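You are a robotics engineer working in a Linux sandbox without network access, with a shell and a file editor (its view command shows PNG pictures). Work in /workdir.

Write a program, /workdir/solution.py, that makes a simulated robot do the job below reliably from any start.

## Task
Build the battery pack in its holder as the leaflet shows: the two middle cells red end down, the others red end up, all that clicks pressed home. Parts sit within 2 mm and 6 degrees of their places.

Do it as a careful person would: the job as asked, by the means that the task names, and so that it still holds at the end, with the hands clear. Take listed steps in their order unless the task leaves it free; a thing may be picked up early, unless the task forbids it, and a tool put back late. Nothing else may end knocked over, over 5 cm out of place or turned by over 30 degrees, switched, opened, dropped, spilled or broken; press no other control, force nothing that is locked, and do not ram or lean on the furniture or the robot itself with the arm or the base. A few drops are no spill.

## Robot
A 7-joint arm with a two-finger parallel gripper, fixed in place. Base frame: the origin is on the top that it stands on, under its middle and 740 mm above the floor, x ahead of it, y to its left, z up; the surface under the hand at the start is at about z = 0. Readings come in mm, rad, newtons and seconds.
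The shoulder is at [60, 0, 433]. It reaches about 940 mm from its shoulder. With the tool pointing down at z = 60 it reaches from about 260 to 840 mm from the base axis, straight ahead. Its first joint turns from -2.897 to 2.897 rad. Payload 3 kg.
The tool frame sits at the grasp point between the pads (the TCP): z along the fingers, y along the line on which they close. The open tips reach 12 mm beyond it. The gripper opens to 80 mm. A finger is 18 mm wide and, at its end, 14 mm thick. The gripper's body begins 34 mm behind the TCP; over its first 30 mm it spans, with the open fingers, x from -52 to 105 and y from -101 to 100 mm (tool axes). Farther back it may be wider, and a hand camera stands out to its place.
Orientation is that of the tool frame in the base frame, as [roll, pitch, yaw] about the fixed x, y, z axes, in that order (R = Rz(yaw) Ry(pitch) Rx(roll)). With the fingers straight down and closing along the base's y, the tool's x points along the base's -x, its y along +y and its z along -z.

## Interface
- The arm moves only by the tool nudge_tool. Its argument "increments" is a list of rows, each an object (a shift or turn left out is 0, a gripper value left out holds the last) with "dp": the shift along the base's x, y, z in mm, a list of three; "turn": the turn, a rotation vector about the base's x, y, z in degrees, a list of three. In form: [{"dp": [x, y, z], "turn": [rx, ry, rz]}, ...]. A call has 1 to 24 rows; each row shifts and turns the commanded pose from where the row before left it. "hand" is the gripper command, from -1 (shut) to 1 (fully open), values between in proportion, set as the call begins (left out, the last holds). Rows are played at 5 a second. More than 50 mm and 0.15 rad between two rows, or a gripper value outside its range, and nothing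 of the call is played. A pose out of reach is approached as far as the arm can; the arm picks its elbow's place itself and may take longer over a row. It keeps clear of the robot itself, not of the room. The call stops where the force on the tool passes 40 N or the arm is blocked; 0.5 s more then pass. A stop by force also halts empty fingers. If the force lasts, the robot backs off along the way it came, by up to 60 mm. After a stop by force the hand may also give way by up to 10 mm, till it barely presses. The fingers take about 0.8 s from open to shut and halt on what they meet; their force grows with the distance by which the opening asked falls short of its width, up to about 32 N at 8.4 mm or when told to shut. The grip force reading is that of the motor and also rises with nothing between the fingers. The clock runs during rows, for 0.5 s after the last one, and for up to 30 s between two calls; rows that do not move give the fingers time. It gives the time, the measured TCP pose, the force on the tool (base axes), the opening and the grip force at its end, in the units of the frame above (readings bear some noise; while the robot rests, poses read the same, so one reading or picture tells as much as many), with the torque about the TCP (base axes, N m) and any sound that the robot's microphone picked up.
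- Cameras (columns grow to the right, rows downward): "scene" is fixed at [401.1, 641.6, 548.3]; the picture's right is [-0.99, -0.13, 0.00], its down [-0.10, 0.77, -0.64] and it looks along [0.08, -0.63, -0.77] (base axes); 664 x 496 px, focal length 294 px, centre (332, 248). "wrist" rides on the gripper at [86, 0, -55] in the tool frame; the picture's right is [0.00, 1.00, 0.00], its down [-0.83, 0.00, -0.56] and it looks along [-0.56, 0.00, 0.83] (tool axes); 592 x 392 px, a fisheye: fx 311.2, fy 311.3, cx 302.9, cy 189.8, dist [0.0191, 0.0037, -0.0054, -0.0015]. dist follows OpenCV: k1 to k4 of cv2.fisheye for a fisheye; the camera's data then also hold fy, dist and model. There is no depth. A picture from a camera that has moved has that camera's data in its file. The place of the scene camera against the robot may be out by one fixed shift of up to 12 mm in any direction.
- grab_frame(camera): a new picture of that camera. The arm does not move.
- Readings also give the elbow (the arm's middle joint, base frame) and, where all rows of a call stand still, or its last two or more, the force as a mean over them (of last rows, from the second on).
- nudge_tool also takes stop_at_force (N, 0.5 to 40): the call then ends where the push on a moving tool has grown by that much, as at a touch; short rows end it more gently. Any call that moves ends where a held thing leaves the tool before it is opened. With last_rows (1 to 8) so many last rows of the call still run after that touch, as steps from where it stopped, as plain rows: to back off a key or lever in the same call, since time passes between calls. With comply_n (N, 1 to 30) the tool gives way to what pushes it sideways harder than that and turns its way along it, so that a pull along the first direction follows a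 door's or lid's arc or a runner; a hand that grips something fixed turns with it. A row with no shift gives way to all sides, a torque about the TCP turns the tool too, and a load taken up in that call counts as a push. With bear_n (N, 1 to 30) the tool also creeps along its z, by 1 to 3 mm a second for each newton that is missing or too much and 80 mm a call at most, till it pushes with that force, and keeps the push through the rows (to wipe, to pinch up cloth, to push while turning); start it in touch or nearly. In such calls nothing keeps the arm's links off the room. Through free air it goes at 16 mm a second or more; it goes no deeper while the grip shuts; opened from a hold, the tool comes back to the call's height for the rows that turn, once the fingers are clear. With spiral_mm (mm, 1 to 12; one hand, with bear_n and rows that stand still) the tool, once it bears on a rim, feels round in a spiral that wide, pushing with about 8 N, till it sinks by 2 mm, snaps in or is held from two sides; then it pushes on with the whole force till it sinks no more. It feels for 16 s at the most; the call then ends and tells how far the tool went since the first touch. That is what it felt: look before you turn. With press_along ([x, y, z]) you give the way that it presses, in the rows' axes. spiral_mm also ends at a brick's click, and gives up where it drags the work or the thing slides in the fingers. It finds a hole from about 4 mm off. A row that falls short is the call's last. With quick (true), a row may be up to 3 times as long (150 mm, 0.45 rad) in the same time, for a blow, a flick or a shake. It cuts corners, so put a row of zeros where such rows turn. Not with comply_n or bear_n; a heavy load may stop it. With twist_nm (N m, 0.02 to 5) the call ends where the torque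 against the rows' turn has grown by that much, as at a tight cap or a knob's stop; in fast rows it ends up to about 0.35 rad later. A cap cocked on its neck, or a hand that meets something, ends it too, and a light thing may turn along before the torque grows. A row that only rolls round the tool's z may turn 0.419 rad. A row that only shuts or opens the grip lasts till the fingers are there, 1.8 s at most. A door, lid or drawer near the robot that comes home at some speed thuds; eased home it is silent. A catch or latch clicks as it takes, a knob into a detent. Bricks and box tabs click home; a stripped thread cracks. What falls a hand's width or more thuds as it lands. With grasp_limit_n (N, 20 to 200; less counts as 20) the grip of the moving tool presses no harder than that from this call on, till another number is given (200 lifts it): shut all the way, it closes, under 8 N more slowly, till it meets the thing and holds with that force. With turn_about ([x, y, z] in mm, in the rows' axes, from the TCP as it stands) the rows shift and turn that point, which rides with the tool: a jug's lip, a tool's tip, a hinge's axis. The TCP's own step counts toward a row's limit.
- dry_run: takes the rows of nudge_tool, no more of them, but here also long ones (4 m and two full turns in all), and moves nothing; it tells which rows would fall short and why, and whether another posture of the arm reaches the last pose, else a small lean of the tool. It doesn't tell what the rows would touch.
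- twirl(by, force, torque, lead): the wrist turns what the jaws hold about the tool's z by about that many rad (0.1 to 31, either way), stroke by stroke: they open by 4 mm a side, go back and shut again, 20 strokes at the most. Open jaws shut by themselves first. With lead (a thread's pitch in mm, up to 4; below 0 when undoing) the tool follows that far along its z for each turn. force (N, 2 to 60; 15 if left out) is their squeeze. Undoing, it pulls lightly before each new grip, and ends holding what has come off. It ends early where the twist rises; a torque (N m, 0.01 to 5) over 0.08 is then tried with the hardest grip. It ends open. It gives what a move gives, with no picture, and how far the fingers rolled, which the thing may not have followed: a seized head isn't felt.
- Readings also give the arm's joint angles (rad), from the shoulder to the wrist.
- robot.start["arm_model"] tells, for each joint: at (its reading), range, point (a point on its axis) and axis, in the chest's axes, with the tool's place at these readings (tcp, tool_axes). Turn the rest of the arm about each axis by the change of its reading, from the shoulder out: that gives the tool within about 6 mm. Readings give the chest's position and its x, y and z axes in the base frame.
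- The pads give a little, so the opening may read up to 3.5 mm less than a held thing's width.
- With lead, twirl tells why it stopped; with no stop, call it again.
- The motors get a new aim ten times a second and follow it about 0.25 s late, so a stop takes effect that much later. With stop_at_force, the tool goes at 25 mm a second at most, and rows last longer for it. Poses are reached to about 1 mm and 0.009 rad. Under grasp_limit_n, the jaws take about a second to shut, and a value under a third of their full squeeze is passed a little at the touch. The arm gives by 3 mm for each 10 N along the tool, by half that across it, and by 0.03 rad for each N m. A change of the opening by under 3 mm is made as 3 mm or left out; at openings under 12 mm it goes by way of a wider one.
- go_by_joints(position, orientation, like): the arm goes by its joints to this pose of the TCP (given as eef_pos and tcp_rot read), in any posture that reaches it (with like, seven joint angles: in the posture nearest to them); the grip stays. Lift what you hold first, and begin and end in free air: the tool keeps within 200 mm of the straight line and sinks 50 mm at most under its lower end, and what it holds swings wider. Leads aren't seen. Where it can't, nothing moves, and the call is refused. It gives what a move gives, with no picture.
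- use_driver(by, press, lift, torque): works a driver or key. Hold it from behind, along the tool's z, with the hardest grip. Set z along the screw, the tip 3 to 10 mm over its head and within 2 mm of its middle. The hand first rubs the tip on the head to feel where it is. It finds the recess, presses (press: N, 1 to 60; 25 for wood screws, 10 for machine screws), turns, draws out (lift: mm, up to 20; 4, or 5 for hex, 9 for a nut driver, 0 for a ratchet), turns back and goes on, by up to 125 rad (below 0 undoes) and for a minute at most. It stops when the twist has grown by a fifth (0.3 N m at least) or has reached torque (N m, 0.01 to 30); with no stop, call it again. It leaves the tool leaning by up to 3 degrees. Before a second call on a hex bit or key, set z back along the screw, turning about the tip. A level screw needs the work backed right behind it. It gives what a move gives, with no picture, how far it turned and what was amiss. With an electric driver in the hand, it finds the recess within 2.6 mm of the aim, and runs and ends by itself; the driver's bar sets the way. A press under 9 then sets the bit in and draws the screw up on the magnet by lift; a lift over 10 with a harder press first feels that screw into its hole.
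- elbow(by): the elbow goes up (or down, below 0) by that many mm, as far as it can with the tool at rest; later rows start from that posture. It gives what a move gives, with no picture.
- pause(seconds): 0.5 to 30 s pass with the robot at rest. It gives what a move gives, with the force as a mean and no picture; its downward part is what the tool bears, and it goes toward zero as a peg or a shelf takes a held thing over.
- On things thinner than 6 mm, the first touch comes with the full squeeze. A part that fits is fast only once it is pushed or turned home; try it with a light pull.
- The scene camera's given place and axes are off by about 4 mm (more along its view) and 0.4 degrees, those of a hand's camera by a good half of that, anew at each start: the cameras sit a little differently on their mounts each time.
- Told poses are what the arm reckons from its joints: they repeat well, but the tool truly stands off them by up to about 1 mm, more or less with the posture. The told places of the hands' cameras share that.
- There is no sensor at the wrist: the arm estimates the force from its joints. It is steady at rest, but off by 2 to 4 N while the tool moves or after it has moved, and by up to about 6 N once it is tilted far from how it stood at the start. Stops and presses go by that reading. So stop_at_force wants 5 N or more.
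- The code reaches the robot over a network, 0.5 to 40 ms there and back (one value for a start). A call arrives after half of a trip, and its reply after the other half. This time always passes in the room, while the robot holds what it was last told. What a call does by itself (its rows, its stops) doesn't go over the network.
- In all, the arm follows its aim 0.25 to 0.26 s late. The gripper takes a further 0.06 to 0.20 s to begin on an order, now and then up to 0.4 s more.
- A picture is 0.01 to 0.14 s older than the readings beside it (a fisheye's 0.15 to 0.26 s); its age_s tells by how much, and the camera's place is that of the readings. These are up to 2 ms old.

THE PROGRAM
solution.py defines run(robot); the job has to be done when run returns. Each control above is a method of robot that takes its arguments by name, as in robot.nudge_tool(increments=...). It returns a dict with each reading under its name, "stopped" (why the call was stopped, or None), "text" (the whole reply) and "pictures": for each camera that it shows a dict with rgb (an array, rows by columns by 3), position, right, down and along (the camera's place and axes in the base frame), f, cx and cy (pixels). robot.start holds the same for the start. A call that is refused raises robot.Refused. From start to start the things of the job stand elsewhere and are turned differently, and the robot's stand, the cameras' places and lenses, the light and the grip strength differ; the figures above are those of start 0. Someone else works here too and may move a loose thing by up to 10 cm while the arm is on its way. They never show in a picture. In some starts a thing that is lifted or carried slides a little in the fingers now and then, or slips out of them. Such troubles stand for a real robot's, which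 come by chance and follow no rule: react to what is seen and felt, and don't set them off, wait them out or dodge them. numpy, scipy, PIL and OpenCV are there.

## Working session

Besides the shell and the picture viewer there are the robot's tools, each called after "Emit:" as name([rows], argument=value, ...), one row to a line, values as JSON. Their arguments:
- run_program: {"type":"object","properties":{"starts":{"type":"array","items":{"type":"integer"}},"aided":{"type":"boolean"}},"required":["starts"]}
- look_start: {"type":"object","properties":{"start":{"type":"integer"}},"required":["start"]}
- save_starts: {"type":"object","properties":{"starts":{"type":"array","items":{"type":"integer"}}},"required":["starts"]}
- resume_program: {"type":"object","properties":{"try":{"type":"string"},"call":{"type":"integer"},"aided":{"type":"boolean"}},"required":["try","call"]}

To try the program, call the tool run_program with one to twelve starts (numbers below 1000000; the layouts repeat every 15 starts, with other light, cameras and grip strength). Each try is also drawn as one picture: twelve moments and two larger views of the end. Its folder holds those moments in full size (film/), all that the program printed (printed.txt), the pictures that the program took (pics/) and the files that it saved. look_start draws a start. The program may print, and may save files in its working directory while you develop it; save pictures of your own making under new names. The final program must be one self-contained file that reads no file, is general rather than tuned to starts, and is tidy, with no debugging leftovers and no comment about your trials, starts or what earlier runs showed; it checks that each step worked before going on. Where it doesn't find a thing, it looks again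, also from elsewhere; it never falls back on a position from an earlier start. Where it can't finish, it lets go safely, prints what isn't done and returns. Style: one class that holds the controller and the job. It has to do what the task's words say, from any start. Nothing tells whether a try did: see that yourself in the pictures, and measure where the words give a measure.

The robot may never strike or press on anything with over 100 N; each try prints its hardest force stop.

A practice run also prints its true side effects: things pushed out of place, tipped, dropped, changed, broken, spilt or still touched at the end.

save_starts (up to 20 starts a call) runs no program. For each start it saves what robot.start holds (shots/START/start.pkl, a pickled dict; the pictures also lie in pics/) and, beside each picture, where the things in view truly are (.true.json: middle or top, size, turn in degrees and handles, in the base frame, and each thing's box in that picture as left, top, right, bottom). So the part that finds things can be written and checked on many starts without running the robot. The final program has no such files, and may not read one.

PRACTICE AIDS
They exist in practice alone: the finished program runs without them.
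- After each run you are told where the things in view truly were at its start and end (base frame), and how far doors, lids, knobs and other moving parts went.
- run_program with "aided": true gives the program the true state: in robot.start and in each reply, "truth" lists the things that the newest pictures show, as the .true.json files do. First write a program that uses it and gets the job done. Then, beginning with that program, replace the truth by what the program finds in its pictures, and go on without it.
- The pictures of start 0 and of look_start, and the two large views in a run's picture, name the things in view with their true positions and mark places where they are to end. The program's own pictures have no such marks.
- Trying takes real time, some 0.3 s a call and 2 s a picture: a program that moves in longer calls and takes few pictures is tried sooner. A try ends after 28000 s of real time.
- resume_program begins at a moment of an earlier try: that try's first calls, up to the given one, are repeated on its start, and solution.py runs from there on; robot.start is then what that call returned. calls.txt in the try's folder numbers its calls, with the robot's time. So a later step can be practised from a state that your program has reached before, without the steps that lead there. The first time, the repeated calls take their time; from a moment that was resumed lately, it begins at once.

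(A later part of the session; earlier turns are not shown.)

```bash
cd /workdir && cat src/40_arm.py src/50_grasps.py && sed -n 1,250p src/60_builder.py
```

```text
# ---------------------------------------------------------------- kinematics

def make_arm(start):
    model, chest = start["arm_model"], pose(np.transpose(start["chest axes"]), start["chest position"])
    axes = unit(np.array(model["axis"]) @ chest[:3, :3].T)
    home = chest @ pose(Rotation.from_matrix(np.transpose(model["tool_axes"])).as_matrix(), model["tcp"])
    low, high = np.transpose(model["range"]) + [[.06], [-.05]]
    low[3] = .56
    return SimpleNamespace(at=np.array(model["at"]), low=low, high=high, points=apply(chest, model["point"]),
                           axes=axes, cross=np.cross(np.eye(3), axes[:, None]), home=home)


def forward(arm, q):
    """For rows of joint angles: the tool's poses, and a point on each joint's axis and its direction."""
    T, points, axes = np.tile(np.eye(4), (len(q), 1, 1)), [], []
    for point, axis, K, a in zip(arm.points, arm.axes, arm.cross, (q - arm.at).T[:, :, None, None]):
        points.append(T[:, :3, :3] @ point + T[:, :3, 3])
        axes.append(T[:, :3, :3] @ axis)
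        T[:, :3, :3] = T[:, :3, :3] @ (np.eye(3) + np.sin(a) * K + (1 - np.cos(a)) * (K @ K))
        T[:, :3, 3] = points[-1] - T[:, :3, :3] @ point
    return T @ arm.home, np.stack(points, 1), np.stack(axes, 1)


def inverse(arm, poses, seed=None):
    """Joint angles for poses of the tool, with the elbow up, and whether they reach them."""
    if seed is None:
        heading = np.arctan2(poses[:, 1, 3], poses[:, 0, 3] - arm.points[0, 0])
        yaw = np.arctan2(-poses[:, 0, 1], poses[:, 1, 1])
        q, middle = np.tile([0, .5, 0, 2, 0, .7, 0], (len(poses), 1)), (arm.low[6] + arm.high[6]) / 2
        q[:, 0], q[:, 6] = heading, (heading - yaw - middle + np.pi) % (2 * np.pi) - np.pi + middle
    else:
        q = np.broadcast_to(seed, (len(poses), 7))
    ease, rounds = np.array([1, 1, .35, 1, 1, 1, 1]), 40 if seed is None else 14
    for k in range(rounds):
        T, points, axes = forward(arm, q)
        error = np.hstack([(poses - T)[:, :3, 3] / 300, np.cross(T[:, :3, :3], poses[:, :3, :3], axis=1).sum(2) / 2])
        J = np.concatenate([np.cross(axes, T[:, None, :3, 3] - points) / 300, axes], 2).transpose(0, 2, 1) * ease
        wish = -q * [0, 0, .5, 0, .05, 0, 0] * (k < rounds - 14)
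        rest = np.linalg.solve(J @ J.transpose(0, 2, 1) + 1e-3 * np.eye(6), error[..., None] - J @ wish[..., None])
        step = ((J.transpose(0, 2, 1) @ rest)[..., 0] + wish) * ease
        q = np.clip(q + step / np.maximum(1, abs(step).max(1, keepdims=True) / .3), arm.low, arm.high)
    return q, (norm(error, axis=1) < .003) & ((T * poses)[:, :3, :3].sum((1, 2)) > 2)


def tool_turn(heading, tilt=0):
    """The fingers down and the camera looking along a heading; a tilt swings the fingers that way."""
    return turn(Z, heading) @ turn(Y, -tilt) @ np.diag([-1., 1, -1])


def pinches(name, T, floor):
    """The ways to pinch a part from above: tool poses in the part's frame, with their width and merit."""
    shape, found = SHAPES[name], []
    for x, y, w, h, r, z0, z1 in [s[1:] for s in HANDLES.get(name, [])] or shape.size[:1]:
        centre, half, curved = np.array([x, y, (z0 + z1) / 2]), np.array([w, h, z1 - z0]) / 2, h == 2 * r
        for axis in FACETS[:24] if curved else FACETS[[0, 6, 12, 18, 24, 25]]:
            width = w if curved else 2 * half @ abs(axis)
            if width > 76 or abs(T[2, :3] @ axis) > .47:
                continue
            first = X if axis[2] else Z
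            second = np.cross(axis, first)
            extent = half @ abs(first), 1.5 if curved else half @ abs(second) - .5 * r
            face = grid(*[(np.arange(n) + .5) / n * 2 - 1 for n in np.clip(np.int32(extent) * 4, 4, 40)]) * extent
            patch = 4 * np.prod(extent) / len(face) * (3 if curved else 1)
            for swing in np.arange(0, 360, 7.5):
                c, s = np.cos(np.radians(swing)), np.sin(np.radians(swing))
                along, across = c * first + s * second, c * second - s * first
                if T[2, :3] @ along > -.48:
                    continue
                u, v = face @ [-s, c], face @ [c, s]
                offsets = np.unique(np.round(np.linspace(-1, 1, 9) * u.max() / 3)) * 3
                under, up = abs(u - offsets[:, None]) < 8.7, T[2, :3]
                depth = np.where(under, v, 99).min(1)[:, None] + [3, 4, 5.5, 7, 9, 11, 13, 16, 20, 25] - 12.6
                tips = (apply(T, centre)[2] + offsets * (up @ across) + 12.3 * (up @ along) - 9 * abs(up @ across)
                        - (width / 2 + 20) * abs(up @ axis))
                depth = np.c_[depth, (tips - floor - 1.2) / -(up @ along)]
                firm = under * np.clip((10 - abs(u - offsets[:, None])) / 4, .5, 1)
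                area = patch * (firm[:, None] * (abs(v - depth[..., None] - 2) < 10.2)).sum(2)
                i, j = np.nonzero((area > 3) & (depth <= depth[:, -1:]))
                G = np.tile(pose(np.c_[across, axis, along]), (len(i), 1, 1))
                G[:, :3, 3] = centre + np.outer(offsets[i], across) + np.outer(depth[i, j], along)
                lever = abs((G[:, :3, 3] - shape.middle) @ across)
                merit = .6 * np.log(np.minimum(area[i, j], 200)) - lever / 50 - abs(offsets[i]) / 60 - .5 * (width > 70)
                found.append((G, np.full(len(i), width), np.full(len(i), swing), merit + T[2, :3] @ -along))
    return [np.concatenate(column) for column in zip(*found)]


# ---------------------------------------------------------------- the controller and the job

class PackBuilder:
    """Finds the parts with the wrist camera and builds the pack from them, checking each step."""

    def __init__(self, robot):
        self.robot, self.arm, self.rng = robot, make_arm(robot.start), np.random.default_rng(0)
        self.mount, self.held, self.bench = np.eye(4), None, 0.
        self.things = [SimpleNamespace(name=name, shape=SHAPES[name], T=None, loose=name not in FURNITURE, views=[])
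                       for name in SEARCH_ORDER]
        self.holder, self.leaflet = self.named("holder")[0], self.named("leaflet")[0]
        self.named("plinth")[0].T = np.eye(4)
        self.read(robot.start)
        self.aim = self.tcp

    def named(self, name):
        return [thing for thing in self.things if thing.name == name]

    def known(self, *without):
        return [t for t in self.things if t.T is not None and not any(t is other for other in without)]

    def scenery(self, *without):
        return [(thing.shape, thing.T) for thing in self.known(*without)]

    # ------------------------------------------------------------ moving

    def read(self, reply):
        self.reply, self.q, self.opening = reply, np.array(reply["joint angles"]), reply["gripper_width"]
        self.tcp = pose(Rotation.from_euler("xyz", reply["tcp_rot"]).as_matrix(), reply["eef_pos"])
        if self.held:
            self.held.T = self.tcp @ self.held.in_hand

    def call(self, control, **arguments):
        """Works a control of the robot; tells why it stopped early, if it did."""
        self.read(getattr(self.robot, control)(**arguments))
        if self.held and self.opening < self.held.width - 2.5:
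            thing, self.held, self.aim = self.held, None, self.tcp
            thing.T = shifted(thing.T, Z * (self.bench - bottom(thing.shape, thing.T)))
            raise RuntimeError(f"the {thing.name} slipped out of the fingers")
        return self.reply["stopped"]

    def slide(self, T, speed=150, **options):
        """Goes to a pose in a straight line; tells whether nothing stopped it."""
        shift, spin = T[:3, 3] - self.aim[:3, 3], np.degrees(rotvec(T[:3, :3] @ self.aim[:3, :3].T))
        count = int(max(norm(shift) / (speed / 5), norm(spin) / 6)) + 1
        rows = [{"dp": (shift / count).tolist(), "turn": (spin / count).tolist()}] * count
        stopped = any(self.call("nudge_tool", increments=rows[i:i + 24], **options) for i in range(0, count, 24))
        way = unit(shift)
        self.aim = shifted(T, way * (way @ (self.tcp[:3, 3] - T[:3, 3]))) if stopped else T
        return not stopped

    def grip(self, opening, **options):
        self.call("nudge_tool", increments=[{"dp": [0, 0, 0]}] * 3, hand=min(opening, 80) / 40 - 1, **options)

    def hand(self):
        return hand_shape(round(self.opening), round(self.opening))

    def obstacles(self, around, *without, reach=330):
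        """Surface points of the known things near a place."""
        points = np.vstack([apply(T, shape.skin) for shape, T in self.scenery(self.held, *without)])
        return points[norm(points[:, :2] - around[:2], axis=1) < reach]

    def reach(self, poses, seed=None):
        """Joint angles for poses, and whether the arm gets there clear of the leaflet and the wall."""
        q, good = inverse(self.arm, poses, seed)
        return q, good & self.arm_clear(q)

    def arm_clear(self, q):
        if self.holder.T is None:
            return np.ones(len(q), bool)
        tool, joints, _ = forward(self.arm, q)
        elbow, wrist = joints[:, 3], joints[:, 5]
        balls = np.stack([elbow, (elbow + wrist) / 2, (elbow + 3 * wrist) / 4, wrist, joints[:, 6], tool[:, :3, 3]], 1)
        good = (apply(inv(self.holder.T), balls)[..., 1] < WALL - 110).all(1)
        for thing in self.leaflet, self.named("plinth")[0]:
            if thing.T is not None:
                good &= (distance(thing.shape, apply(inv(thing.T), balls[:, 2:5])) > 75).all(1)
        return good

    def room(self, poses, most, floor=0):
        """How near the hand and what it holds come to the bench or to other things, at each pose."""
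        points = self.obstacles(poses[len(poses) // 2, :3, 3], reach=2000)
        bodies = [(self.hand(), poses)] + ([(self.held.shape, poses @ self.held.in_hand)] if self.held else [])
        points = points[points[:, 2] > min(bottom(shape, at).min() for shape, at in bodies) - most]
        return np.min([np.minimum(clearance(shape, at, points, most), bottom(shape, at) - floor) for shape, at in bodies], 0)

    def travel(self, T):
        """Goes to a pose in free air by the joints, rising on the way as far as is needed."""
        (goal,), _ = inverse(self.arm, T[None])
        least = 18. if norm((T - self.tcp)[:2, 3]) < 40 else 80.
        for height in (0, 60, 90, 120, 150, 190, 230, 280, 340, 420):
            ends = np.array([shifted(P, Z * max(height - P[2, 3], 0)) for P in (self.tcp, T)])
            (up, over), _ = inverse(self.arm, ends, np.array([self.q, goal]))
            path = np.linspace(up, over, int(abs(over - up).max() / .04) + 3)
            if self.room(forward(self.arm, path)[0], 18., least - 18).min() >= 18 and self.arm_clear(path).all():
                break
        stops = [up] * int(height > self.tcp[2, 3] + 1) + [*np.linspace(up, over, int(abs(over - up)[:6].max() / .8) + 2)[1:]]
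        for q in stops + [goal] * int(height > T[2, 3] + 1):
            self.swing(q)

    def swing(self, q):
        """Goes to a posture, or at least to the tool's pose in it."""
        T = forward(self.arm, q[None])[0][0]
        try:
            stopped = self.call("go_by_joints", position=T[:3, 3].tolist(), like=q.tolist(),
                                orientation=Rotation.from_matrix(T[:3, :3]).as_euler("xyz").tolist())
            self.aim = self.tcp if stopped else T
        except self.robot.Refused:
            stopped = not self.slide(T, 80)
        if stopped:
            raise RuntimeError(f"the arm was stopped on its way: {self.reply['stopped']}")

    # ------------------------------------------------------------ looking

    def look(self):
        self.call("pause", seconds=.5)
        picture = self.robot.grab_frame(camera="wrist")["pictures"]["wrist"]
        return make_view(picture, self.mount, (self.hand(), self.tcp))

    def look_at(self, point, distance, heading=None, tilt=-10, unlike=None):
        """A picture of a point from about this distance, heading and tilt, or from unlike another view's side."""
        radial = np.degrees(np.arctan2(point[1], point[0] - 60))
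        turns, tilts, ranges = grid(np.arange(-120, 181, 30), np.arange(-58, 39, 12), [1, 1.25, 1.6]).T
        R = np.array([tool_turn(radial + a, b) for a, b in zip(turns, tilts)])
        eyes = point - R @ SIGHT * distance * ranges[:, None]
        poses = np.array([pose(r, eye - r @ CAMERA) for r, eye in zip(R, eyes)])
        q, good = self.reach(poses)
        good &= self.room(poses, 30.) >= 30
        for shape, T in self.scenery():
            if shape.radius > 45 and overlap(SHAPES["cap"], pose(p=point), [(shape, T)]) < 1:
                good &= cast(shape, T, point, unit(eyes - point))[0] > distance
        cost = abs(tilts - tilt) / 20 + 4 * ranges + abs(q - self.q).sum(1) / 3 + 100 * ~good
        if heading is not None:
            cost += abs(turns - heading) / 10
        if unlike:
            cost += 15 * np.maximum(unit(eyes - point) @ unit(unlike.T[:3, 3] - point) - .75, 0)
        if cost.min() < 100:
            self.travel(poses[cost.argmin()])
        return self.look()

    def find(self, name, views, places, rests=1):
        """Searches views for the missing things of a name."""
        shape = SHAPES[name]
        for _ in range(3):
            missing, others = [thing for thing in self.named(name) if thing.T is None], self.scenery()
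            if not missing:
                return
            backdrops = [backdrop(view, others) for view in views]
            guesses = candidates(shape, RESTS[name][:rests], places(shape), backdrops, 2 * len(missing) + 1)
            before = len(missing)
            for score, T in refine(shape, guesses, backdrops, others, self.rng, name in LEANING or rests > 1):
                if missing and score > LEAST.get(name, .4) and overlap(shape, T, self.scenery()) < 8:
                    missing.pop().T = T
            if len(missing) == before:
                return

    def bench_places(self, shape, around=None, within=2000):
        """A grid of the places on the bench where a shape may lie."""
        gap = np.clip(np.sort(shape.high - shape.low)[1] / 3.5, 5, 18)
        if self.holder.T is None:
            places = grid(np.arange(0, 850, gap), np.arange(-800, 800, gap))
            return places[abs(norm(places, axis=1) - 550) < 270]
        places = apply(self.holder.T, grid(np.arange(-540, 540, gap), np.arange(-230, 290, gap), [0]))[:, :2]
        return places if around is None else places[norm(places - around[:2], axis=1) < within]

    def find_holder(self):
        """Finds the holder and the leaflet behind it, and calibrates the camera on the holder."""
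        self.slide(shifted(self.tcp, Z * max(400 - self.tcp[2, 3], 0)))
        views = []
        for headings, tilt in ((60, 0, -60), -8), ((-90, -30, 30, 90), -20):
            if self.holder.T is None:
                for heading in headings:
                    self.travel(pose(tool_turn(heading, tilt), (430, 0, 430)))
                    views.append(self.look())
                self.find("holder", views, self.bench_places)
        if self.holder.T is None:
            raise RuntimeError("the holder was not found")
        middle, shape = self.holder.T[:3, 3], self.leaflet.shape
        views.append(self.look_at(apply(self.holder.T, (0, 120, 0)), 480, tilt=-34))
        T = self.holder.T @ pose(turn(X, -29), (0, 245, 2))
        T = anneal(shape, T, [backdrop(view, self.scenery()) for view in views], [60, 60, 0, 0, 0, 5], self.rng)[0]
        self.leaflet.T = fit(shape, T, views, self.scenery(), T, [20, 20, 3, 1, 1, 5], (10, 6, 4))
        for heading, tilt, distance in (90, 2, 230), (90, -34, 240), (0, -34, 240), (0, 2, 230), (-90, -34, 240), (-90, 2, 230):
            views.append(self.look_at(middle, distance, heading, tilt))
        self.mount, (self.holder.T,) = calibrate([(self.holder.shape, self.holder.T)], views, self.mount)
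        self.bench = self.holder.T[2, 3]
        return views

    def survey(self, distance=400, rests=1):
        """Pictures of the whole bench, searched for all that is missing."""
        spots = [(x, y * s) for s, x in zip(SIDES * 2, (-375, -125, 125, 375)) for y in (-105, 105)]
        self.charts = [self.look_at(apply(self.holder.T, (x, y + 10, 0)), distance, tilt=-28) for x, y in spots]
        for name in dict.fromkeys(SEARCH_ORDER):
            self.find(name, self.charts, self.bench_places, rests)

    def search(self, thing):
        """Looks for a thing round where it was last, then all over the bench."""
        last, thing.T = thing.T, None
        if last is not None:
            around = last[:3, 3] * [1, 1, 0]
            views = [self.look_at(around, 330, tilt=-28)]
            views.append(self.look_at(around, 330, unlike=views[0]))
            for rests in 1, None:
                self.find(thing.name, views, lambda shape: self.bench_places(shape, around, 190), rests or 9)
        for distance, rests in (400, 1), (330, 9):
            if thing.T is None:
                self.survey(distance, rests)
        if thing.T is None:
            raise RuntimeError(f"the {thing.name} was not found")

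    def locate(self, thing):
        """Measures a loose thing's pose from close by, from two sides."""
        for _ in range(3):
            if thing.T is not None:
                middle, others = apply(thing.T, thing.shape.middle), self.scenery(thing)
                views = [self.look_at(middle, 185)]
                views.append(self.look_at(middle, 185, unlike=views[0]))
                backdrops = [backdrop(view, others) for view in views]
                results = refine(thing.shape, [thing.T], backdrops, others, self.rng, True)
                if results and results[0][0] > LEAST.get(thing.name, .4):
                    thing.T, thing.views = self.levelled(thing, results[0][1], views), views
                    return
            self.search(thing)
        raise RuntimeError(f"the {thing.name} could not be made out")

    def levelled(self, thing, T, views):
        """A pose fitted anew as lying flat, if it nearly does."""
        shape, up = thing.shape, np.argmax(abs(T[2, :3]))
        lean = np.cross(T[:3, up] * np.sign(T[2, up]), Z)
        if norm(lean) > .06:
            return T
        T = nudged(T, np.r_[0, 0, 0, lean], apply(T, shape.middle))
        above = bottom(shape, T) - self.bench
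        prior, spread = (shifted(T, -Z * above), .3) if above < 2.5 else (T, 2)
        return fit(shape, T, views, self.scenery(thing), prior, [3, 3, spread, .1, .1, 5], (3, 2))

    # ------------------------------------------------------------ planning

    def hand_room(self, poses, widths, gaps, points):
        """How near fingers that close on these widths, and the padded hand, come to the bench or the points."""
        room = np.zeros(len(poses))
        for width, gap in {*zip(widths, gaps)}:
            hand, these = hand_shape(round(width) + 3, min(round(width + 2 * gap), 80), 4), (widths == width) & (gaps == gap)
            room[these] = np.minimum(clearance(hand, poses[these], points, 6.), 2 * (bottom(hand, poses[these]) - self.bench))
        return room

    def usable(self, thing, G, widths, merit, ignore=(), judge=None):
        """Those of the best pinches that the hand can take where the thing lies: (row, gap, worth), best first."""
```

```bash
cd /workdir && sed -n 250,490p src/60_builder.py; cat dev/tail.py dev/make.py dev/ed.py dev/lib.py dev/pic.py dev/hold.py dev/calls.py
```

```text
        """Those of the best pinches that the hand can take where the thing lies: (row, gap, worth), best first."""
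        points, own = self.obstacles(thing.T[:3, 3], thing, *ignore), apply(thing.T, thing.shape.skin)
        order = np.argsort(-merit)
        order = order[bottom(hand_shape(0, 0, 4), thing.T @ G[order]) > self.bench + 1]
        for chunk in np.array_split(order, len(order) // 400 + 1):
            poses = thing.T @ G[chunk]
            q, good = self.reach(poses)
            chunk, poses, q = chunk[good], poses[good], q[good]
            good = self.reach(poses @ pose(p=-Z * BACK), q)[1]
            good[good] = self.hand_room(poses[good], widths[chunk[good]], np.full(good.sum(), 4), own) > .8
            rows, gaps, poses, q = (np.repeat(a[good], 2, 0) for a in (chunk, np.zeros(len(chunk)), poses, q))
            gaps[:] = np.resize([6, 3], len(gaps))
            room = self.hand_room(poses, widths[rows], gaps, points)
            limit = np.minimum(q - self.arm.low, self.arm.high - q).min(1, initial=.3)
            worth = merit[rows] + .25 * np.log(np.maximum(room, .01)) + gaps / 20 + limit - abs(q - self.q).sum(1) / 30
            worth[room < 1] = -np.inf
            if judge and np.isfinite(worth).any():
                worth[np.isfinite(worth)] += judge(rows[np.isfinite(worth)])
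            best = [(rows[k], gaps[k], worth[k]) for k in np.argsort(-worth) if np.isfinite(worth[k])]
            if best:
                return best
        return []

    def plan_insertion(self, thing, task):
        """A grasp with which the thing can go straight to its seat, if there is one."""
        G, widths, _, merit = pinches(thing.name, thing.T, self.bench)
        seats = np.array([self.holder.T @ task.seat @ pose(turn(Z, yaw)) for yaw in task.yaws])
        keep = -G[:, :3, 2] @ task.seat[2, :3] > np.cos(np.radians(task.tilt + 1))
        if task.tilt < 45:
            keep &= norm(G[:, :2, 3], axis=1) < (26 if thing.name == "board" else 4)
        G, widths, merit, chosen = G[keep], widths[keep], merit[keep], {}
        points = self.obstacles(seats[0, :3, 3], thing)

        def judge(rows):
            unique, back = np.unique(rows, return_inverse=True)
            poses = (seats @ G[unique, None]).reshape(-1, 4, 4)
            poses[:, 2, 3] += task.early
            q, good = self.reach(poses)
            room = np.zeros(len(poses))
            room[good] = self.hand_room(poses[good], widths[unique].repeat(len(seats))[good], np.full(good.sum(), 3.5), points)
            worth = np.where(room > .9, .25 * np.log(np.clip(room, .01, 3)) - abs(q[:, 6] - .5) / 20, -np.inf)
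            worth = worth.reshape(len(unique), -1)
            chosen.update(zip(unique, worth.argmax(1)))
            return worth.max(1)[back]

        for row, gap, _ in self.usable(thing, G, widths, merit, judge=judge)[:1]:
            return SimpleNamespace(G=G[row], width=widths[row], gap=gap, yaw=task.yaws[chosen[row]])

    def plan_shift(self, thing, upward=None, keep_off=None):
        """A grasp and a free place to put the thing down, turned a quarter towards upward (+1 or -1) if it can be."""
        G, widths, swings, merit = (np.repeat(a, 2, 0) for a in pinches(thing.name, thing.T, self.bench))
        tilts = -swings % 90 - np.resize([0, 90], len(G))
        tools = np.array([pose(tool_turn(0, tilt)) for tilt in np.arange(-90, 90, 7.5)])[np.int32(tilts / 7.5 + 12)]
        lying = tools @ inv(G)
        tools[:, :3, 3] = -(lying @ np.r_[thing.shape.middle, 1])[:, :3] * [1, 1, 0]
        tools[:, 2, 3] = self.bench - bottom(thing.shape, lying)
        stable = (abs(lying[:, 2, :3] @ np.array([R[2] for R in RESTS[thing.name]]).T) > .99).any(1)
        good = (stable | (is_round(thing.shape) and len(RESTS[thing.name]) > 1)) & (abs(tilts) < 55)
        drop = np.maximum(self.bench + 1.1 - bottom(hand_shape(0, 0, 4), tools), 0)
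        tools[:, 2, 3] += drop
        good &= drop < (6 if len(RESTS[thing.name]) == 2 else .1)
        now = np.round(thing.T[2, 2]) if thing.name != "fuse" else 0
        gain = np.round(lying[:, 2, 2] - now) * (upward or 0)
        good &= (gain > 0) | (lying[:, 2, :3] @ thing.T[2, :3] > .6)
        for rows in np.flatnonzero(good & (gain > 0)), np.flatnonzero(good & (gain == 0)):
            tried = set()
            for row, gap, _ in self.usable(thing, G[rows], widths[rows], (merit - abs(tilts) / 150 - drop / 10)[rows]):
                k = rows[row]
                if tilts[k] not in tried:
                    tried.add(tilts[k])
                    again = gain[k] > 0 and abs(lying[k, 2, 2]) < .5
                    place = self.free_place(thing, tools[k], G[k], widths[k], keep_off, again)
                    if place is not None:
                        return SimpleNamespace(G=G[k], width=widths[k], gap=gap, place=place)

    def free_place(self, thing, tool, G, width, keep_off, again):
        """Where on the bench a thing can be put down, with the tool standing like this to it, and taken up again."""
        spots = apply(self.holder.T, grid(np.arange(-420, 421, 20), np.arange(-160, 201, 20), [0])) * [1, 1, 0]
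        spots = spots[abs(norm(spots, axis=1) - 560) < 150]
        points = self.obstacles(self.holder.T[:3, 3], thing, reach=2000)
        free = cKDTree(points[points[:, 2] < 120, :2]).query(spots[:, :2])[0] - norm(thing.shape.high - thing.shape.low) / 2
        cost = -np.minimum(free, 90) + norm(spots - thing.T[:3, 3], axis=1) / 25 + abs(norm(spots, axis=1) - 540) / 12
        if keep_off is not None:
            cost += np.maximum(200 - norm(spots - keep_off, axis=1), 0)
        for spot in spots[np.argsort(cost)][free[np.argsort(cost)] > 22][:80]:
            radial = np.degrees(np.arctan2(spot[1], spot[0] - 60))
            poses = np.array([pose(turn(Z, radial + side + yaw), spot) @ tool for yaw in (0, 20, -20, 40, -40)
                              for side in (90, -90)])
            room = self.hand_room(poses, np.full(10, width), np.full(10, 6), points[norm(points - spot, axis=1) < 330])
            good = room > min(5, 2 * (bottom(hand_shape(0, 0, 4), tool) - self.bench) - .1)
            if good.any():
                q, reached = self.reach(poses)
                good &= reached
                good &= good.reshape(5, 2).all(1).repeat(2) | (not again)
                if good.any():
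                    return poses[np.argmax(good - np.arange(10) // 2 / 10 - abs(q[:, 6] - self.q[6]) / 100)] @ inv(G)

    # ------------------------------------------------------------ handling

    def pick(self, thing, plan):
        """Takes a thing up with a planned grasp, after a last look at it."""
        self.grip(max(plan.width + 2 * plan.gap, 14))
        self.travel(thing.T @ plan.G @ pose(p=-Z * BACK))
        view, others = self.look(), self.scenery(thing)
        T = fit(thing.shape, thing.T, [view], others, thing.T, [1.5, 1.5, .2, .1, .1, 2], (5, 3, 2))
        if quality(thing.shape, T, [backdrop(view, others)], others) < .7 * LEAST.get(thing.name, .4):
            raise RuntimeError(f"the {thing.name} is no longer where it was")
        thing.T = T
        grasp = T @ plan.G
        self.slide(grasp @ pose(p=-Z * 30), 80)
        free = self.slide(grasp @ pose(p=-Z * 5), 25, stop_at_force=7) and self.slide(grasp, 8, stop_at_force=6)
        if not free and norm(grasp[:3, 3] - self.tcp[:3, 3]) > 2.5:
            self.back_off()
            raise RuntimeError(f"the fingers met something on the way to the {thing.name}")
        self.grip(0)
        if not -4 < self.opening - plan.width < 2 or self.opening < 1:
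            self.grip(plan.width + 2 * plan.gap)
            self.back_off()
            raise RuntimeError(f"the fingers missed the {thing.name}")
        thing.in_hand, thing.width, self.held = inv(self.tcp) @ T, self.opening, thing
        thing.in_hand[1, 3] = inv(plan.G)[1, 3]
        self.slide(shifted(self.aim, Z * 25), 50)

    def back_off(self, by=40):
        self.slide(self.aim @ pose(p=-Z * by), 80)

    def let_go(self, gap=5):
        thing, self.held = self.held, None
        self.grip(max(self.opening + 2 * gap + 1, 14))
        thing.views = []

    def check_hold(self, view):
        """Measures how the held thing sits between the fingers."""
        thing, others = self.held, self.scenery(self.held)
        T = fit(thing.shape, thing.T, [view], others, thing.T, [3, 1, 3, .5, 4, 1], (28, 12, 5, 2), self.tcp[:3, :3])
        score = quality(thing.shape, T, [backdrop(view, others)], others)
        thing.T, thing.in_hand = T, inv(self.tcp) @ T
        return score

    def put_down(self, place):
        """Sets the held thing down on the bench."""
        thing = self.held
        self.travel(shifted(place, Z * 30) @ inv(thing.in_hand))
        self.check_hold(self.look())
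        goal = place @ inv(thing.in_hand)
        self.slide(shifted(goal, Z * 5), 25, stop_at_force=7) and self.slide(shifted(goal, -Z * 2), 5, stop_at_force=5)
        self.let_go()
        self.back_off()

    def line_up(self, task, seat):
        """Measures the held part and what it goes onto in one picture; gives the tool's pose at the seat."""
        view = self.look()
        self.check_hold(view)
        base = [t for t in self.named(task.base) if t is self.holder or not t.loose][0]
        T = fit(base.shape, base.T, [view], self.scenery(base), base.T, [1, 1, .2, .1, .1, .5], (8, 4, 2))
        self.note('base', base, T, view)
        return T @ inv(base.T) @ seat @ inv(self.held.in_hand)

    def insert(self, task, yaw):
        """Brings the held part over its seat, lines it up by sight and pushes it in."""
        thing = self.held
        seat = self.holder.T @ task.seat @ pose(turn(Z, yaw))
        self.travel(shifted(seat, Z * (task.entry + 25)) @ inv(thing.in_hand))
        goal = self.line_up(task, seat)
        self.slide(shifted(goal, Z * (task.entry + 6)), 25, stop_at_force=7)
        goal = self.line_up(task, seat)
        self.slide(shifted(goal, Z * (task.entry + 3)), 15, stop_at_force=7)
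        if not self.slide(shifted(goal, Z * (task.early or -5)), 6, stop_at_force=8):
            out = []
            for k in range(6):
                out.append('%.1f:%.0f' % ((inv(self.holder.T) @ thing.T)[2, 3], self.reply['ft_force'][2]))
                self.slide(shifted(self.aim, -1.8 * Z), 6)
            print('   press', *out, '%.1f:%.0f' % ((inv(self.holder.T) @ thing.T)[2, 3], self.reply['ft_force'][2]))
            self.slide(pose(self.aim[:3, :3], [*self.aim[:2, 3], self.tcp[2, 3]]), 25)
            self.check_hold(self.look())
        print('   at', (inv(self.holder.T) @ thing.T)[:3, 3], 'seat', task.seat[:3, 3])
        self.let_go(3)
        self.back_off(60)
        thing.T, thing.loose = seat, False
        view = self.look()
        T = fit(thing.shape, seat, [view], self.scenery(thing), seat, [.7, .7, 2, .5, .5, 1], (8, 4, 2))
        self.note('seated', thing, T, view)

    # ------------------------------------------------------------ the job

    def shift(self, thing, upward=None, keep_off=None):
        plan = self.plan_shift(thing, upward, keep_off)
        if not plan:
            raise RuntimeError(f"no way was found to take the {thing.name}")
        self.pick(thing, plan)
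        self.put_down(plan.place)

    def uncover(self):
        """Takes flat parts off whatever they lie on."""
        for thing in self.things:
            if thing.name in LEANING and thing.T is not None:
                grown = shifted(thing.T, -Z * 8)
                if bottom(thing.shape, thing.T) > 4 or any(clearance(thing.shape, [thing.T, grown], apply(T, s.skin)).min() < 4
                                                           for s, T in self.scenery(thing)):
                    self.locate(thing)
                    self.shift(thing)

    def do(self, task):
        loose = [thing for thing in self.named(task.name) if thing.loose]
        thing = min(loose, key=lambda t: 1e4 if t.T is None else abs(norm(t.T[:3, 3]) - 540))
        for _ in range(5):
            self.locate(thing)
            plan = self.plan_insertion(thing, task)
            if plan:
                self.pick(thing, plan)
                return self.insert(task, plan.yaw)
            self.shift(thing, task.seat[2, 2])

    def recover(self):
        if self.held:
            self.let_go()
        self.slide(shifted(self.aim, Z * max(130 - self.aim[2, 3], 0)), 80)

    def persist(self, action, *arguments):
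        for _ in range(4):
            try:
                return action(*arguments)
            except RuntimeError as trouble:
                failure = trouble
                self.recover()
        raise failure

    def build(self, first=0, last=99):
        if not first:
            self.find_holder()
            self.survey()
            self.persist(self.uncover)
        for task in STEPS[first:last]:
            self.persist(self.do, task)


def run(robot):
    PackBuilder(robot).build()


# ================= development only
import pickle, time, traceback, base64, zlib
np.set_printoptions(precision=2, suppress=True, linewidth=200)
NM={'pack foot':'foot','lower cell spacer':'lower spacer','lithium cell':'cell','upper cell spacer':'upper spacer','protection board':'board','red fuse':'fuse','charge indicator':'indicator','pack sleeve':'sleeve','pack lid':'lid'}
class Spy:
    def __init__(s, robot): s.r=robot; s.start=robot.start; s.Refused=robot.Refused; s.n=CFG.get('call',0); s.b=None; s.pics=[]; s.truth=[]; s.calls=[]; s.wait=0
    def __getattr__(s, name):
        def f(**k):
            t=time.time(); s.n+=1
            try: d=getattr(s.r,name)(**k)
            except s.Refused as e: print('     ',s.n,name,'REFUSED',e,np.array(k.get('position',0)),np.array(k.get('like',0)),'from',s.b.q); raise
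            pass; s.wait+=time.time()-t
            if 'truth' in d: s.truth=d['truth']
            rec={a:b for a,b in d.items() if a not in('pictures','truth')}; s.calls.append((s.n,name,k,rec))
            if name=='grab_frame':
                P=dict(d['pictures'][k['camera']]); P['rgb']=cv2.imencode('.png',P['rgb'])[1]
                s.pics.append(dict(n=s.n,pic=P,p=s.b.tcp[:3,3],R=s.b.tcp[:3,:3],w=s.b.opening,truth=d.get('truth'),state=state(s.b)))
                return d
            extra=d['text'].split('\n'); extra=[l for l in extra if l.split(':')[0] not in d and not l.startswith(('stopped','joints')) or l.startswith('heard')]
            if (d['stopped'] and 'changed by' not in d['stopped']) or (extra and name!='grab_frame') or s.b.verbose: print('     ',s.n,name,{a:b for a,b in k.items() if a not in('increments','position','like','orientation')},np.array(d['eef_pos']),'F',np.array(d['ft_force']),'w',d['gripper_width'],(d['stopped'] or '')[:40],' | '.join(extra))
            return d
        return f
def state(b):
    return dict(aim=b.aim,mount=b.mount,bench=b.bench,held=[i for i,t in enumerate(b.things) if t is b.held],
                things=[{k:v for k,v in vars(t).items() if k not in('shape','views')} for t in b.things],
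                **{k:getattr(b,k) for k in KEEP if hasattr(b,k)})
KEEP=('done','green')
def restore(b,S):
    for t,d in zip(b.things,S['things']): vars(t).update(d)
    b.mount,b.bench=S['mount'],S['bench']; b.aim=S.get('aim',b.aim); b.held=b.things[S['held'][0]] if S['held'] else None
    for k in KEEP:
        if k in S: setattr(b,k,S[k])
def show(b,t):
    if t.T is None: return t.name+' missing'
    c=apply(t.T,t.shape.middle); s='%s c=%s up=%s yaw %.1f'%(t.name,c.round(1),t.T[2,:3].round(2),np.degrees(np.arctan2(t.T[1,0],t.T[0,0])))
    tr=[u for u in b.robot.truth if NM.get(u['name'],u['name'])==t.name]
    if tr: u=min(tr,key=lambda u:norm(c-u['centre'])); s+=' truth d=%s yaw %s tilt %s'%((c-u['centre']).round(1),u['yaw'],u['tilt'])
    return s
def wrap(name,after=None,verbose=False):
    old=getattr(PackBuilder,name)
    def f(b,*a,**k):
        t0=time.time(); n0=b.robot.n; w0=b.robot.wait; b.states[n0,name]=pickle.dumps(state(b)); v=b.verbose; b.verbose=v or verbose
        if name=='do': print('=== do',STEPS.index(a[0]) if False else [s is a[0] for s in STEPS].index(True),a[0].name,'call',n0,'t %.0f'%b.reply['time_s'])
        try: r=old(b,*a,**k)
        except RuntimeError as e: print('  !!',name,e); raise
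        finally: b.verbose=v
        if after and after(b,r,*a): print('  %s@%d'%(name,n0),after(b,r,*a),'[%.0fs]'%dt if (dt:=time.time()-t0-(b.robot.wait-w0))>4 else '')
        return r
    setattr(PackBuilder,name,f)
def plan_text(b,r,t,*a):
    if not r: return None
    P=t.T@r.G; s='w %.0f gap %.0f tcp(part) %s tilt %.0f cam %+.0f'%(r.width,r.gap,r.G[:3,3].round(1),np.degrees(np.arccos(-P[2,2])),np.degrees(np.arcsin(P[2,0])))
    return s+(' -> %s up %s'%(r.place[:3,3].round(),r.place[2,:3].round()) if hasattr(r,'place') else '')
def hand_text(T): return '%s %s'%(T[:3,3].round(1),np.degrees(rotvec(T[:3,:3])).round(1))
wrap('find_holder',lambda b,r:'%s mount %s leaflet %s'%(show(b,b.holder),hand_text(b.mount),(inv(b.holder.T)@b.leaflet.T)[:3,3].round()))
wrap('survey',lambda b,r,*a:'missing %s'%[t.name for t in b.things if t.T is None])
wrap('search',lambda b,r,t:show(b,t))
wrap('locate',lambda b,r,t:show(b,t))
wrap('plan_insertion',plan_text); wrap('plan_shift',plan_text)
wrap('pick',lambda b,r,t,p:'w %.1f off %s'%(b.opening,hand_text(t.in_hand@p.G)))
_ch=PackBuilder.check_hold
def check_hold(b,*a):
    t=b.held; before=t.in_hand; r=_ch(b,*a); D=t.in_hand@inv(before); c=apply(before,t.shape.middle)
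    print('    hold q %.2f moved %s turned %s'%(r,(apply(D,c)-c).round(1),np.degrees(rotvec(D[:3,:3])).round(1))); return r
PackBuilder.check_hold=check_hold
def note(b,what,t,T,view):
    o=b.scenery(t); H=inv(b.holder.T); D=H@T@inv(H@t.T)
    print('    %s %s q %.2f at %s turned %s'%(what,t.name,quality(t.shape,T,[backdrop(view,o)],o),(H@T)[:3,3].round(1),np.degrees(rotvec(D[:3,:3])).round(1)))
PackBuilder.note=note
wrap('put_down',lambda b,r,*a:''); wrap('insert',lambda b,r,*a:'',CFG.get('verbose',False)); wrap('do')
def run(robot):
    spy=Spy(robot); b=PackBuilder(spy); spy.b=b; b.verbose=False; b.states={}; t0=time.time()
    try:
        if 'state' in CFG: restore(b,pickle.loads(base64.b64decode(CFG['state'])))
        exec(CFG.get('code','b.build()'),globals(),dict(b=b))
    except Exception: traceback.print_exc(-2,file=__import__('sys').stdout)
    b.states[spy.n,'end']=pickle.dumps(state(b))
    pickle.dump(dict(pics=spy.pics,states=b.states,calls=spy.calls,end=state(b),start={k:v for k,v in robot.start.items() if k!='pictures'}),open('log.pkl','wb'))
    print('END calls',spy.n,'real %.0f wait %.0f sim %.0f'%(time.time()-t0,spy.wait,b.reply['time_s']))
"""make.py [final] | [code=...] [verbose=1] [from=RUN:CALL:METHOD]"""
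import glob,sys,pickle,base64
src=''.join(open(f).read() for f in sorted(glob.glob('/workdir/src/*.py')))
if sys.argv[1:]!=['final']:
    cfg=dict(a.split('=',1) for a in sys.argv[1:])
    if 'code' in cfg and cfg['code'].endswith('.py'): cfg['code']=open(cfg['code']).read()
    if 'from' in cfg:
        r,n,m=cfg.pop('from').split(':'); cfg['call']=int(n)
        L=pickle.load(open(glob.glob(f'/workdir/runs/{r}*/log.pkl')[0],'rb')); cfg['state']=base64.b64encode(pickle.dumps(L['end']) if m=='end' else L['states'][int(n),m]).decode()
    src+='\nCFG=%r\n'%cfg+open('/workdir/dev/tail.py').read()
open('/workdir/solution.py','w').write(src); compile(src,'s','exec')
import glob,re
def sub(old,new,count=1):
    hits=[f for f in glob.glob('/workdir/src/*.py') if old in open(f).read()]
    assert len(hits)==1,(old,hits)
    s=open(hits[0]).read(); assert count==0 or s.count(old)==count,(old,s.count(old)); open(hits[0],'w').write(s.replace(old,new))
def redef(name,new):
    """replace a whole def (function or method)"""
    for f in glob.glob('/workdir/src/*.py'):
        s=open(f).read(); m=re.search(r'^( *)def %s\(.*\n(?:(?:\1 +.*)?\n)*'%name,s,re.M)
        if m and len(m.group(1))==len(new.lstrip('\n'))-len(new.lstrip('\n').lstrip(' ')) or (m and not new.strip()):
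            tail=len(m.group(0))-len(m.group(0).rstrip('\n'))
            open(f,'w').write(s[:m.start()]+(new.strip('\n')+'\n'*tail if new.strip() else '')+s[m.end():]); return
    raise SystemExit('no def '+name)
import sys,time,glob,pickle; sys.path.insert(0,'/workdir/dev')
from mont import *
for f in sorted(glob.glob('/workdir/src/[0-8]*.py')): exec(compile(open(f).read(),f,'exec'))
np.set_printoptions(precision=2,suppress=True,linewidth=200)
NM={'pack foot':'foot','lower cell spacer':'lower spacer','lithium cell':'cell','upper cell spacer':'upper spacer','wide bus plate':'wide bus plate','narrow bus plate':'narrow bus plate','insulating plate':'insulating plate','protection board':'board','red fuse':'fuse','charge indicator':'indicator','pack sleeve':'sleeve','pack lid':'lid'}
HOLD={0:(551,197,180),1:(502,57,0),3:(548,197,180),6:(402,55,0),8:(433,-280,-45),13:(424,-280,-45),5:(525,-253,135)}
def flat(x,y,yaw,z=0): return pose(turn(Z,yaw),[x,y,z])
def mkview(l,mount=np.eye(4)): return make_view(l['pic'],mount,(hand_shape(round(l['w']),round(l['w'])),pose(l['R'],l['p'])))
def draw(view,shape,T,z=200,r=None,others=[],label=None,pad=6):
    e=model_edges(shape,T,view,others); c=project(view,apply(T,shape.middle)); r=r or int(shape.radius*311/norm(apply(T,shape.middle)-view.T[:3,3]))+pad
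    k=z/(2*r)
    im=cv2.warpAffine(view.rgb.astype('uint8'),np.array([[k,0,-k*(c[0]-r)],[0,k,-k*(c[1]-r)]]),(int(z),int(z)),flags=cv2.INTER_CUBIC); im=(255*(im/255.)**.7).astype('uint8')
    for p,pl in zip(e.pixel,e.plain): cv2.circle(im,tuple(((p-c+r)*k*16).astype(int)),6,(255,255,0) if pl else (255,0,255),-1,cv2.LINE_AA,4)
    if label: cv2.putText(im,label,(2,12),0,.42,(255,255,255),1,cv2.LINE_AA)
    return im
def overlay(view,things):
    im=(255*(view.rgb/255.)**.7).astype('uint8')
    for sh,T in things:
        e=model_edges(sh,T,view,[])
        for p in e.pixel[~e.plain]: cv2.circle(im,tuple((p*16).astype(int)),4,(255,0,255),-1,cv2.LINE_AA,4)
    return im
def load(run): return pickle.load(open(glob.glob(f'/workdir/runs/{run}*/log.pkl')[0],'rb'))
def getview(l,mount=None):
    l=dict(l); l['pic']=dict(l['pic']); l['pic']['rgb']=cv2.imdecode(l['pic']['rgb'],1)
    return mkview(l,l['state']['mount'] if mount is None else mount)
def pic(L,n): return [l for l in L['pics'] if l['n']==n][0]
def things_of(S): return [(SHAPES[t['name']],t['T']) for t in S['things'] if t['T'] is not None]
def crop(view,things,box=(190,130,420,350),k=3,gamma=.6):
    x0,y0,x1,y1=box
    im=cv2.resize(view.rgb[y0:y1,x0:x1].astype('uint8'),None,fx=k,fy=k,interpolation=cv2.INTER_CUBIC); im=(255*(im/255.)**gamma).astype('uint8')
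    for i,(sh,T) in enumerate(things):
        if sh.radius>130: continue
        e=model_edges(sh,T,view,things[:i]+things[i+1:])
        for p,pl in zip(e.pixel,e.plain): cv2.circle(im,tuple((((p-[x0,y0]+.5)*k-.5)*16).astype(int)),8,(255,255,0) if pl else (255,0,255),-1,cv2.LINE_AA,4)
    return im
def save(ims,path='/tmp/a.png',cols=2):
    ims=list(ims)+[ims[0]*0]*(-len(ims)%cols)
    cv2.imwrite(path,np.vstack([np.hstack(ims[i:i+cols]) for i in range(0,len(ims),cols)])[...,::-1])
"""pic.py RUN n[r] ... [box=x0,y0,x1,y1] [k=3] [cols=2]   (r = raw)"""
exec(open('/workdir/dev/lib.py').read())
L=load(sys.argv[1]); o=dict(a.split('=') for a in sys.argv[2:] if '=' in a); ims=[]
for a in sys.argv[2:]:
    if '=' in a: continue
    l=pic(L,int(a.rstrip('r'))); v=getview(l)
    im=crop(v,[] if a[-1]=='r' else things_of(l['state']),eval(o.get('box','190,130,420,350')),float(o.get('k',3)),float(o.get('g',.6)))
    cv2.putText(im,a,(3,14),0,.5,(255,255,255),1,cv2.LINE_AA); ims.append(im)
if ims: save(ims,cols=int(o.get('cols',min(2,len(ims)))))
else: print([l['n'] for l in L['pics']])
"""hold.py RUN n... : refit of the held thing"""
exec(open('/workdir/dev/lib.py').read())
ims=[]
for a in sys.argv[1:]:
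    r,n=a.split(':'); L=load(r); l=pic(L,int(n)); v=getview(l); S=l['state']; t=S['things'][S['held'][0]]; sh=SHAPES[t['name']]
    T0=t['T']; others=[(SHAPES[u['name']],u['T']) for u in S['things'] if u is not t and u['T'] is not None]
    T=fit(sh,T0,[v],others,T0,[3,1,3,.5,4,1],(28,12,5,2),l['R'])
    print(a,l['R'].T@(apply(T,sh.middle)-apply(T0,sh.middle)),np.degrees(l['R'].T@rotvec(T[:3,:3]@T0[:3,:3].T)),quality(sh,T,[backdrop(v,others)],others))
    c=project(v,apply(T,sh.middle)).astype(int); x0,y0=np.clip(c-90,0,[412,212])
    ims.append(crop(v,[(sh,T)],(x0,y0,x0+180,y0+180),2.2))
save(ims,cols=min(len(ims),4))
import pickle,sys,numpy as np
from scipy.spatial.transform import Rotation as Ro
np.set_printoptions(precision=2,suppress=True,linewidth=200,floatmode='fixed')
L=pickle.load(open(sys.argv[1]+'/log.pkl','rb')); a,b=int(sys.argv[2]),int(sys.argv[3])
cmd=None
for n,name,k,r in L['calls']:
    if name=='grab_frame': continue
    p=np.array(r['eef_pos']); R=Ro.from_euler('xyz',r['tcp_rot'])
    if name=='go_by_joints': cmd=np.array(k['position']); cR=Ro.from_euler('xyz',k['orientation']); d=0*cmd
    elif name=='nudge_tool' and cmd is not None:
        d=sum(np.array(x.get('dp',[0,0,0])) for x in k['increments']); cmd=cmd+d
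        for x in k['increments']: cR=Ro.from_rotvec(np.radians(x.get('turn',[0,0,0])))*cR
    else: d=np.zeros(3)
    if a<=n<=b: print(n,name[:5],len(k.get('increments',[])),'d',d,'p',p,'p-cmd',p-cmd,np.degrees((R*cR.inv()).as_rotvec()),'F',np.array(r['ft_force']),'t',r['time_s'],'S' if r['stopped'] else '')
```

```bash
cd /workdir; ls; ls runs; ls shots
```

```text
dev
pics
runs
shots
solution.py
src
start0
002_start1
003_start0
004_start0
005_start0
006_start7
007_start14
008_start5
009_start0
009_start1
009_start13
009_start3
009_start6
009_start8
010_start4
011_start4
012_start4
013_start4
014_start4
015_start1
015_start4
016_start4
017_start4
018_start4
0
1
10
11
12
13
14
2
3
4
5
6
7
8
9
```

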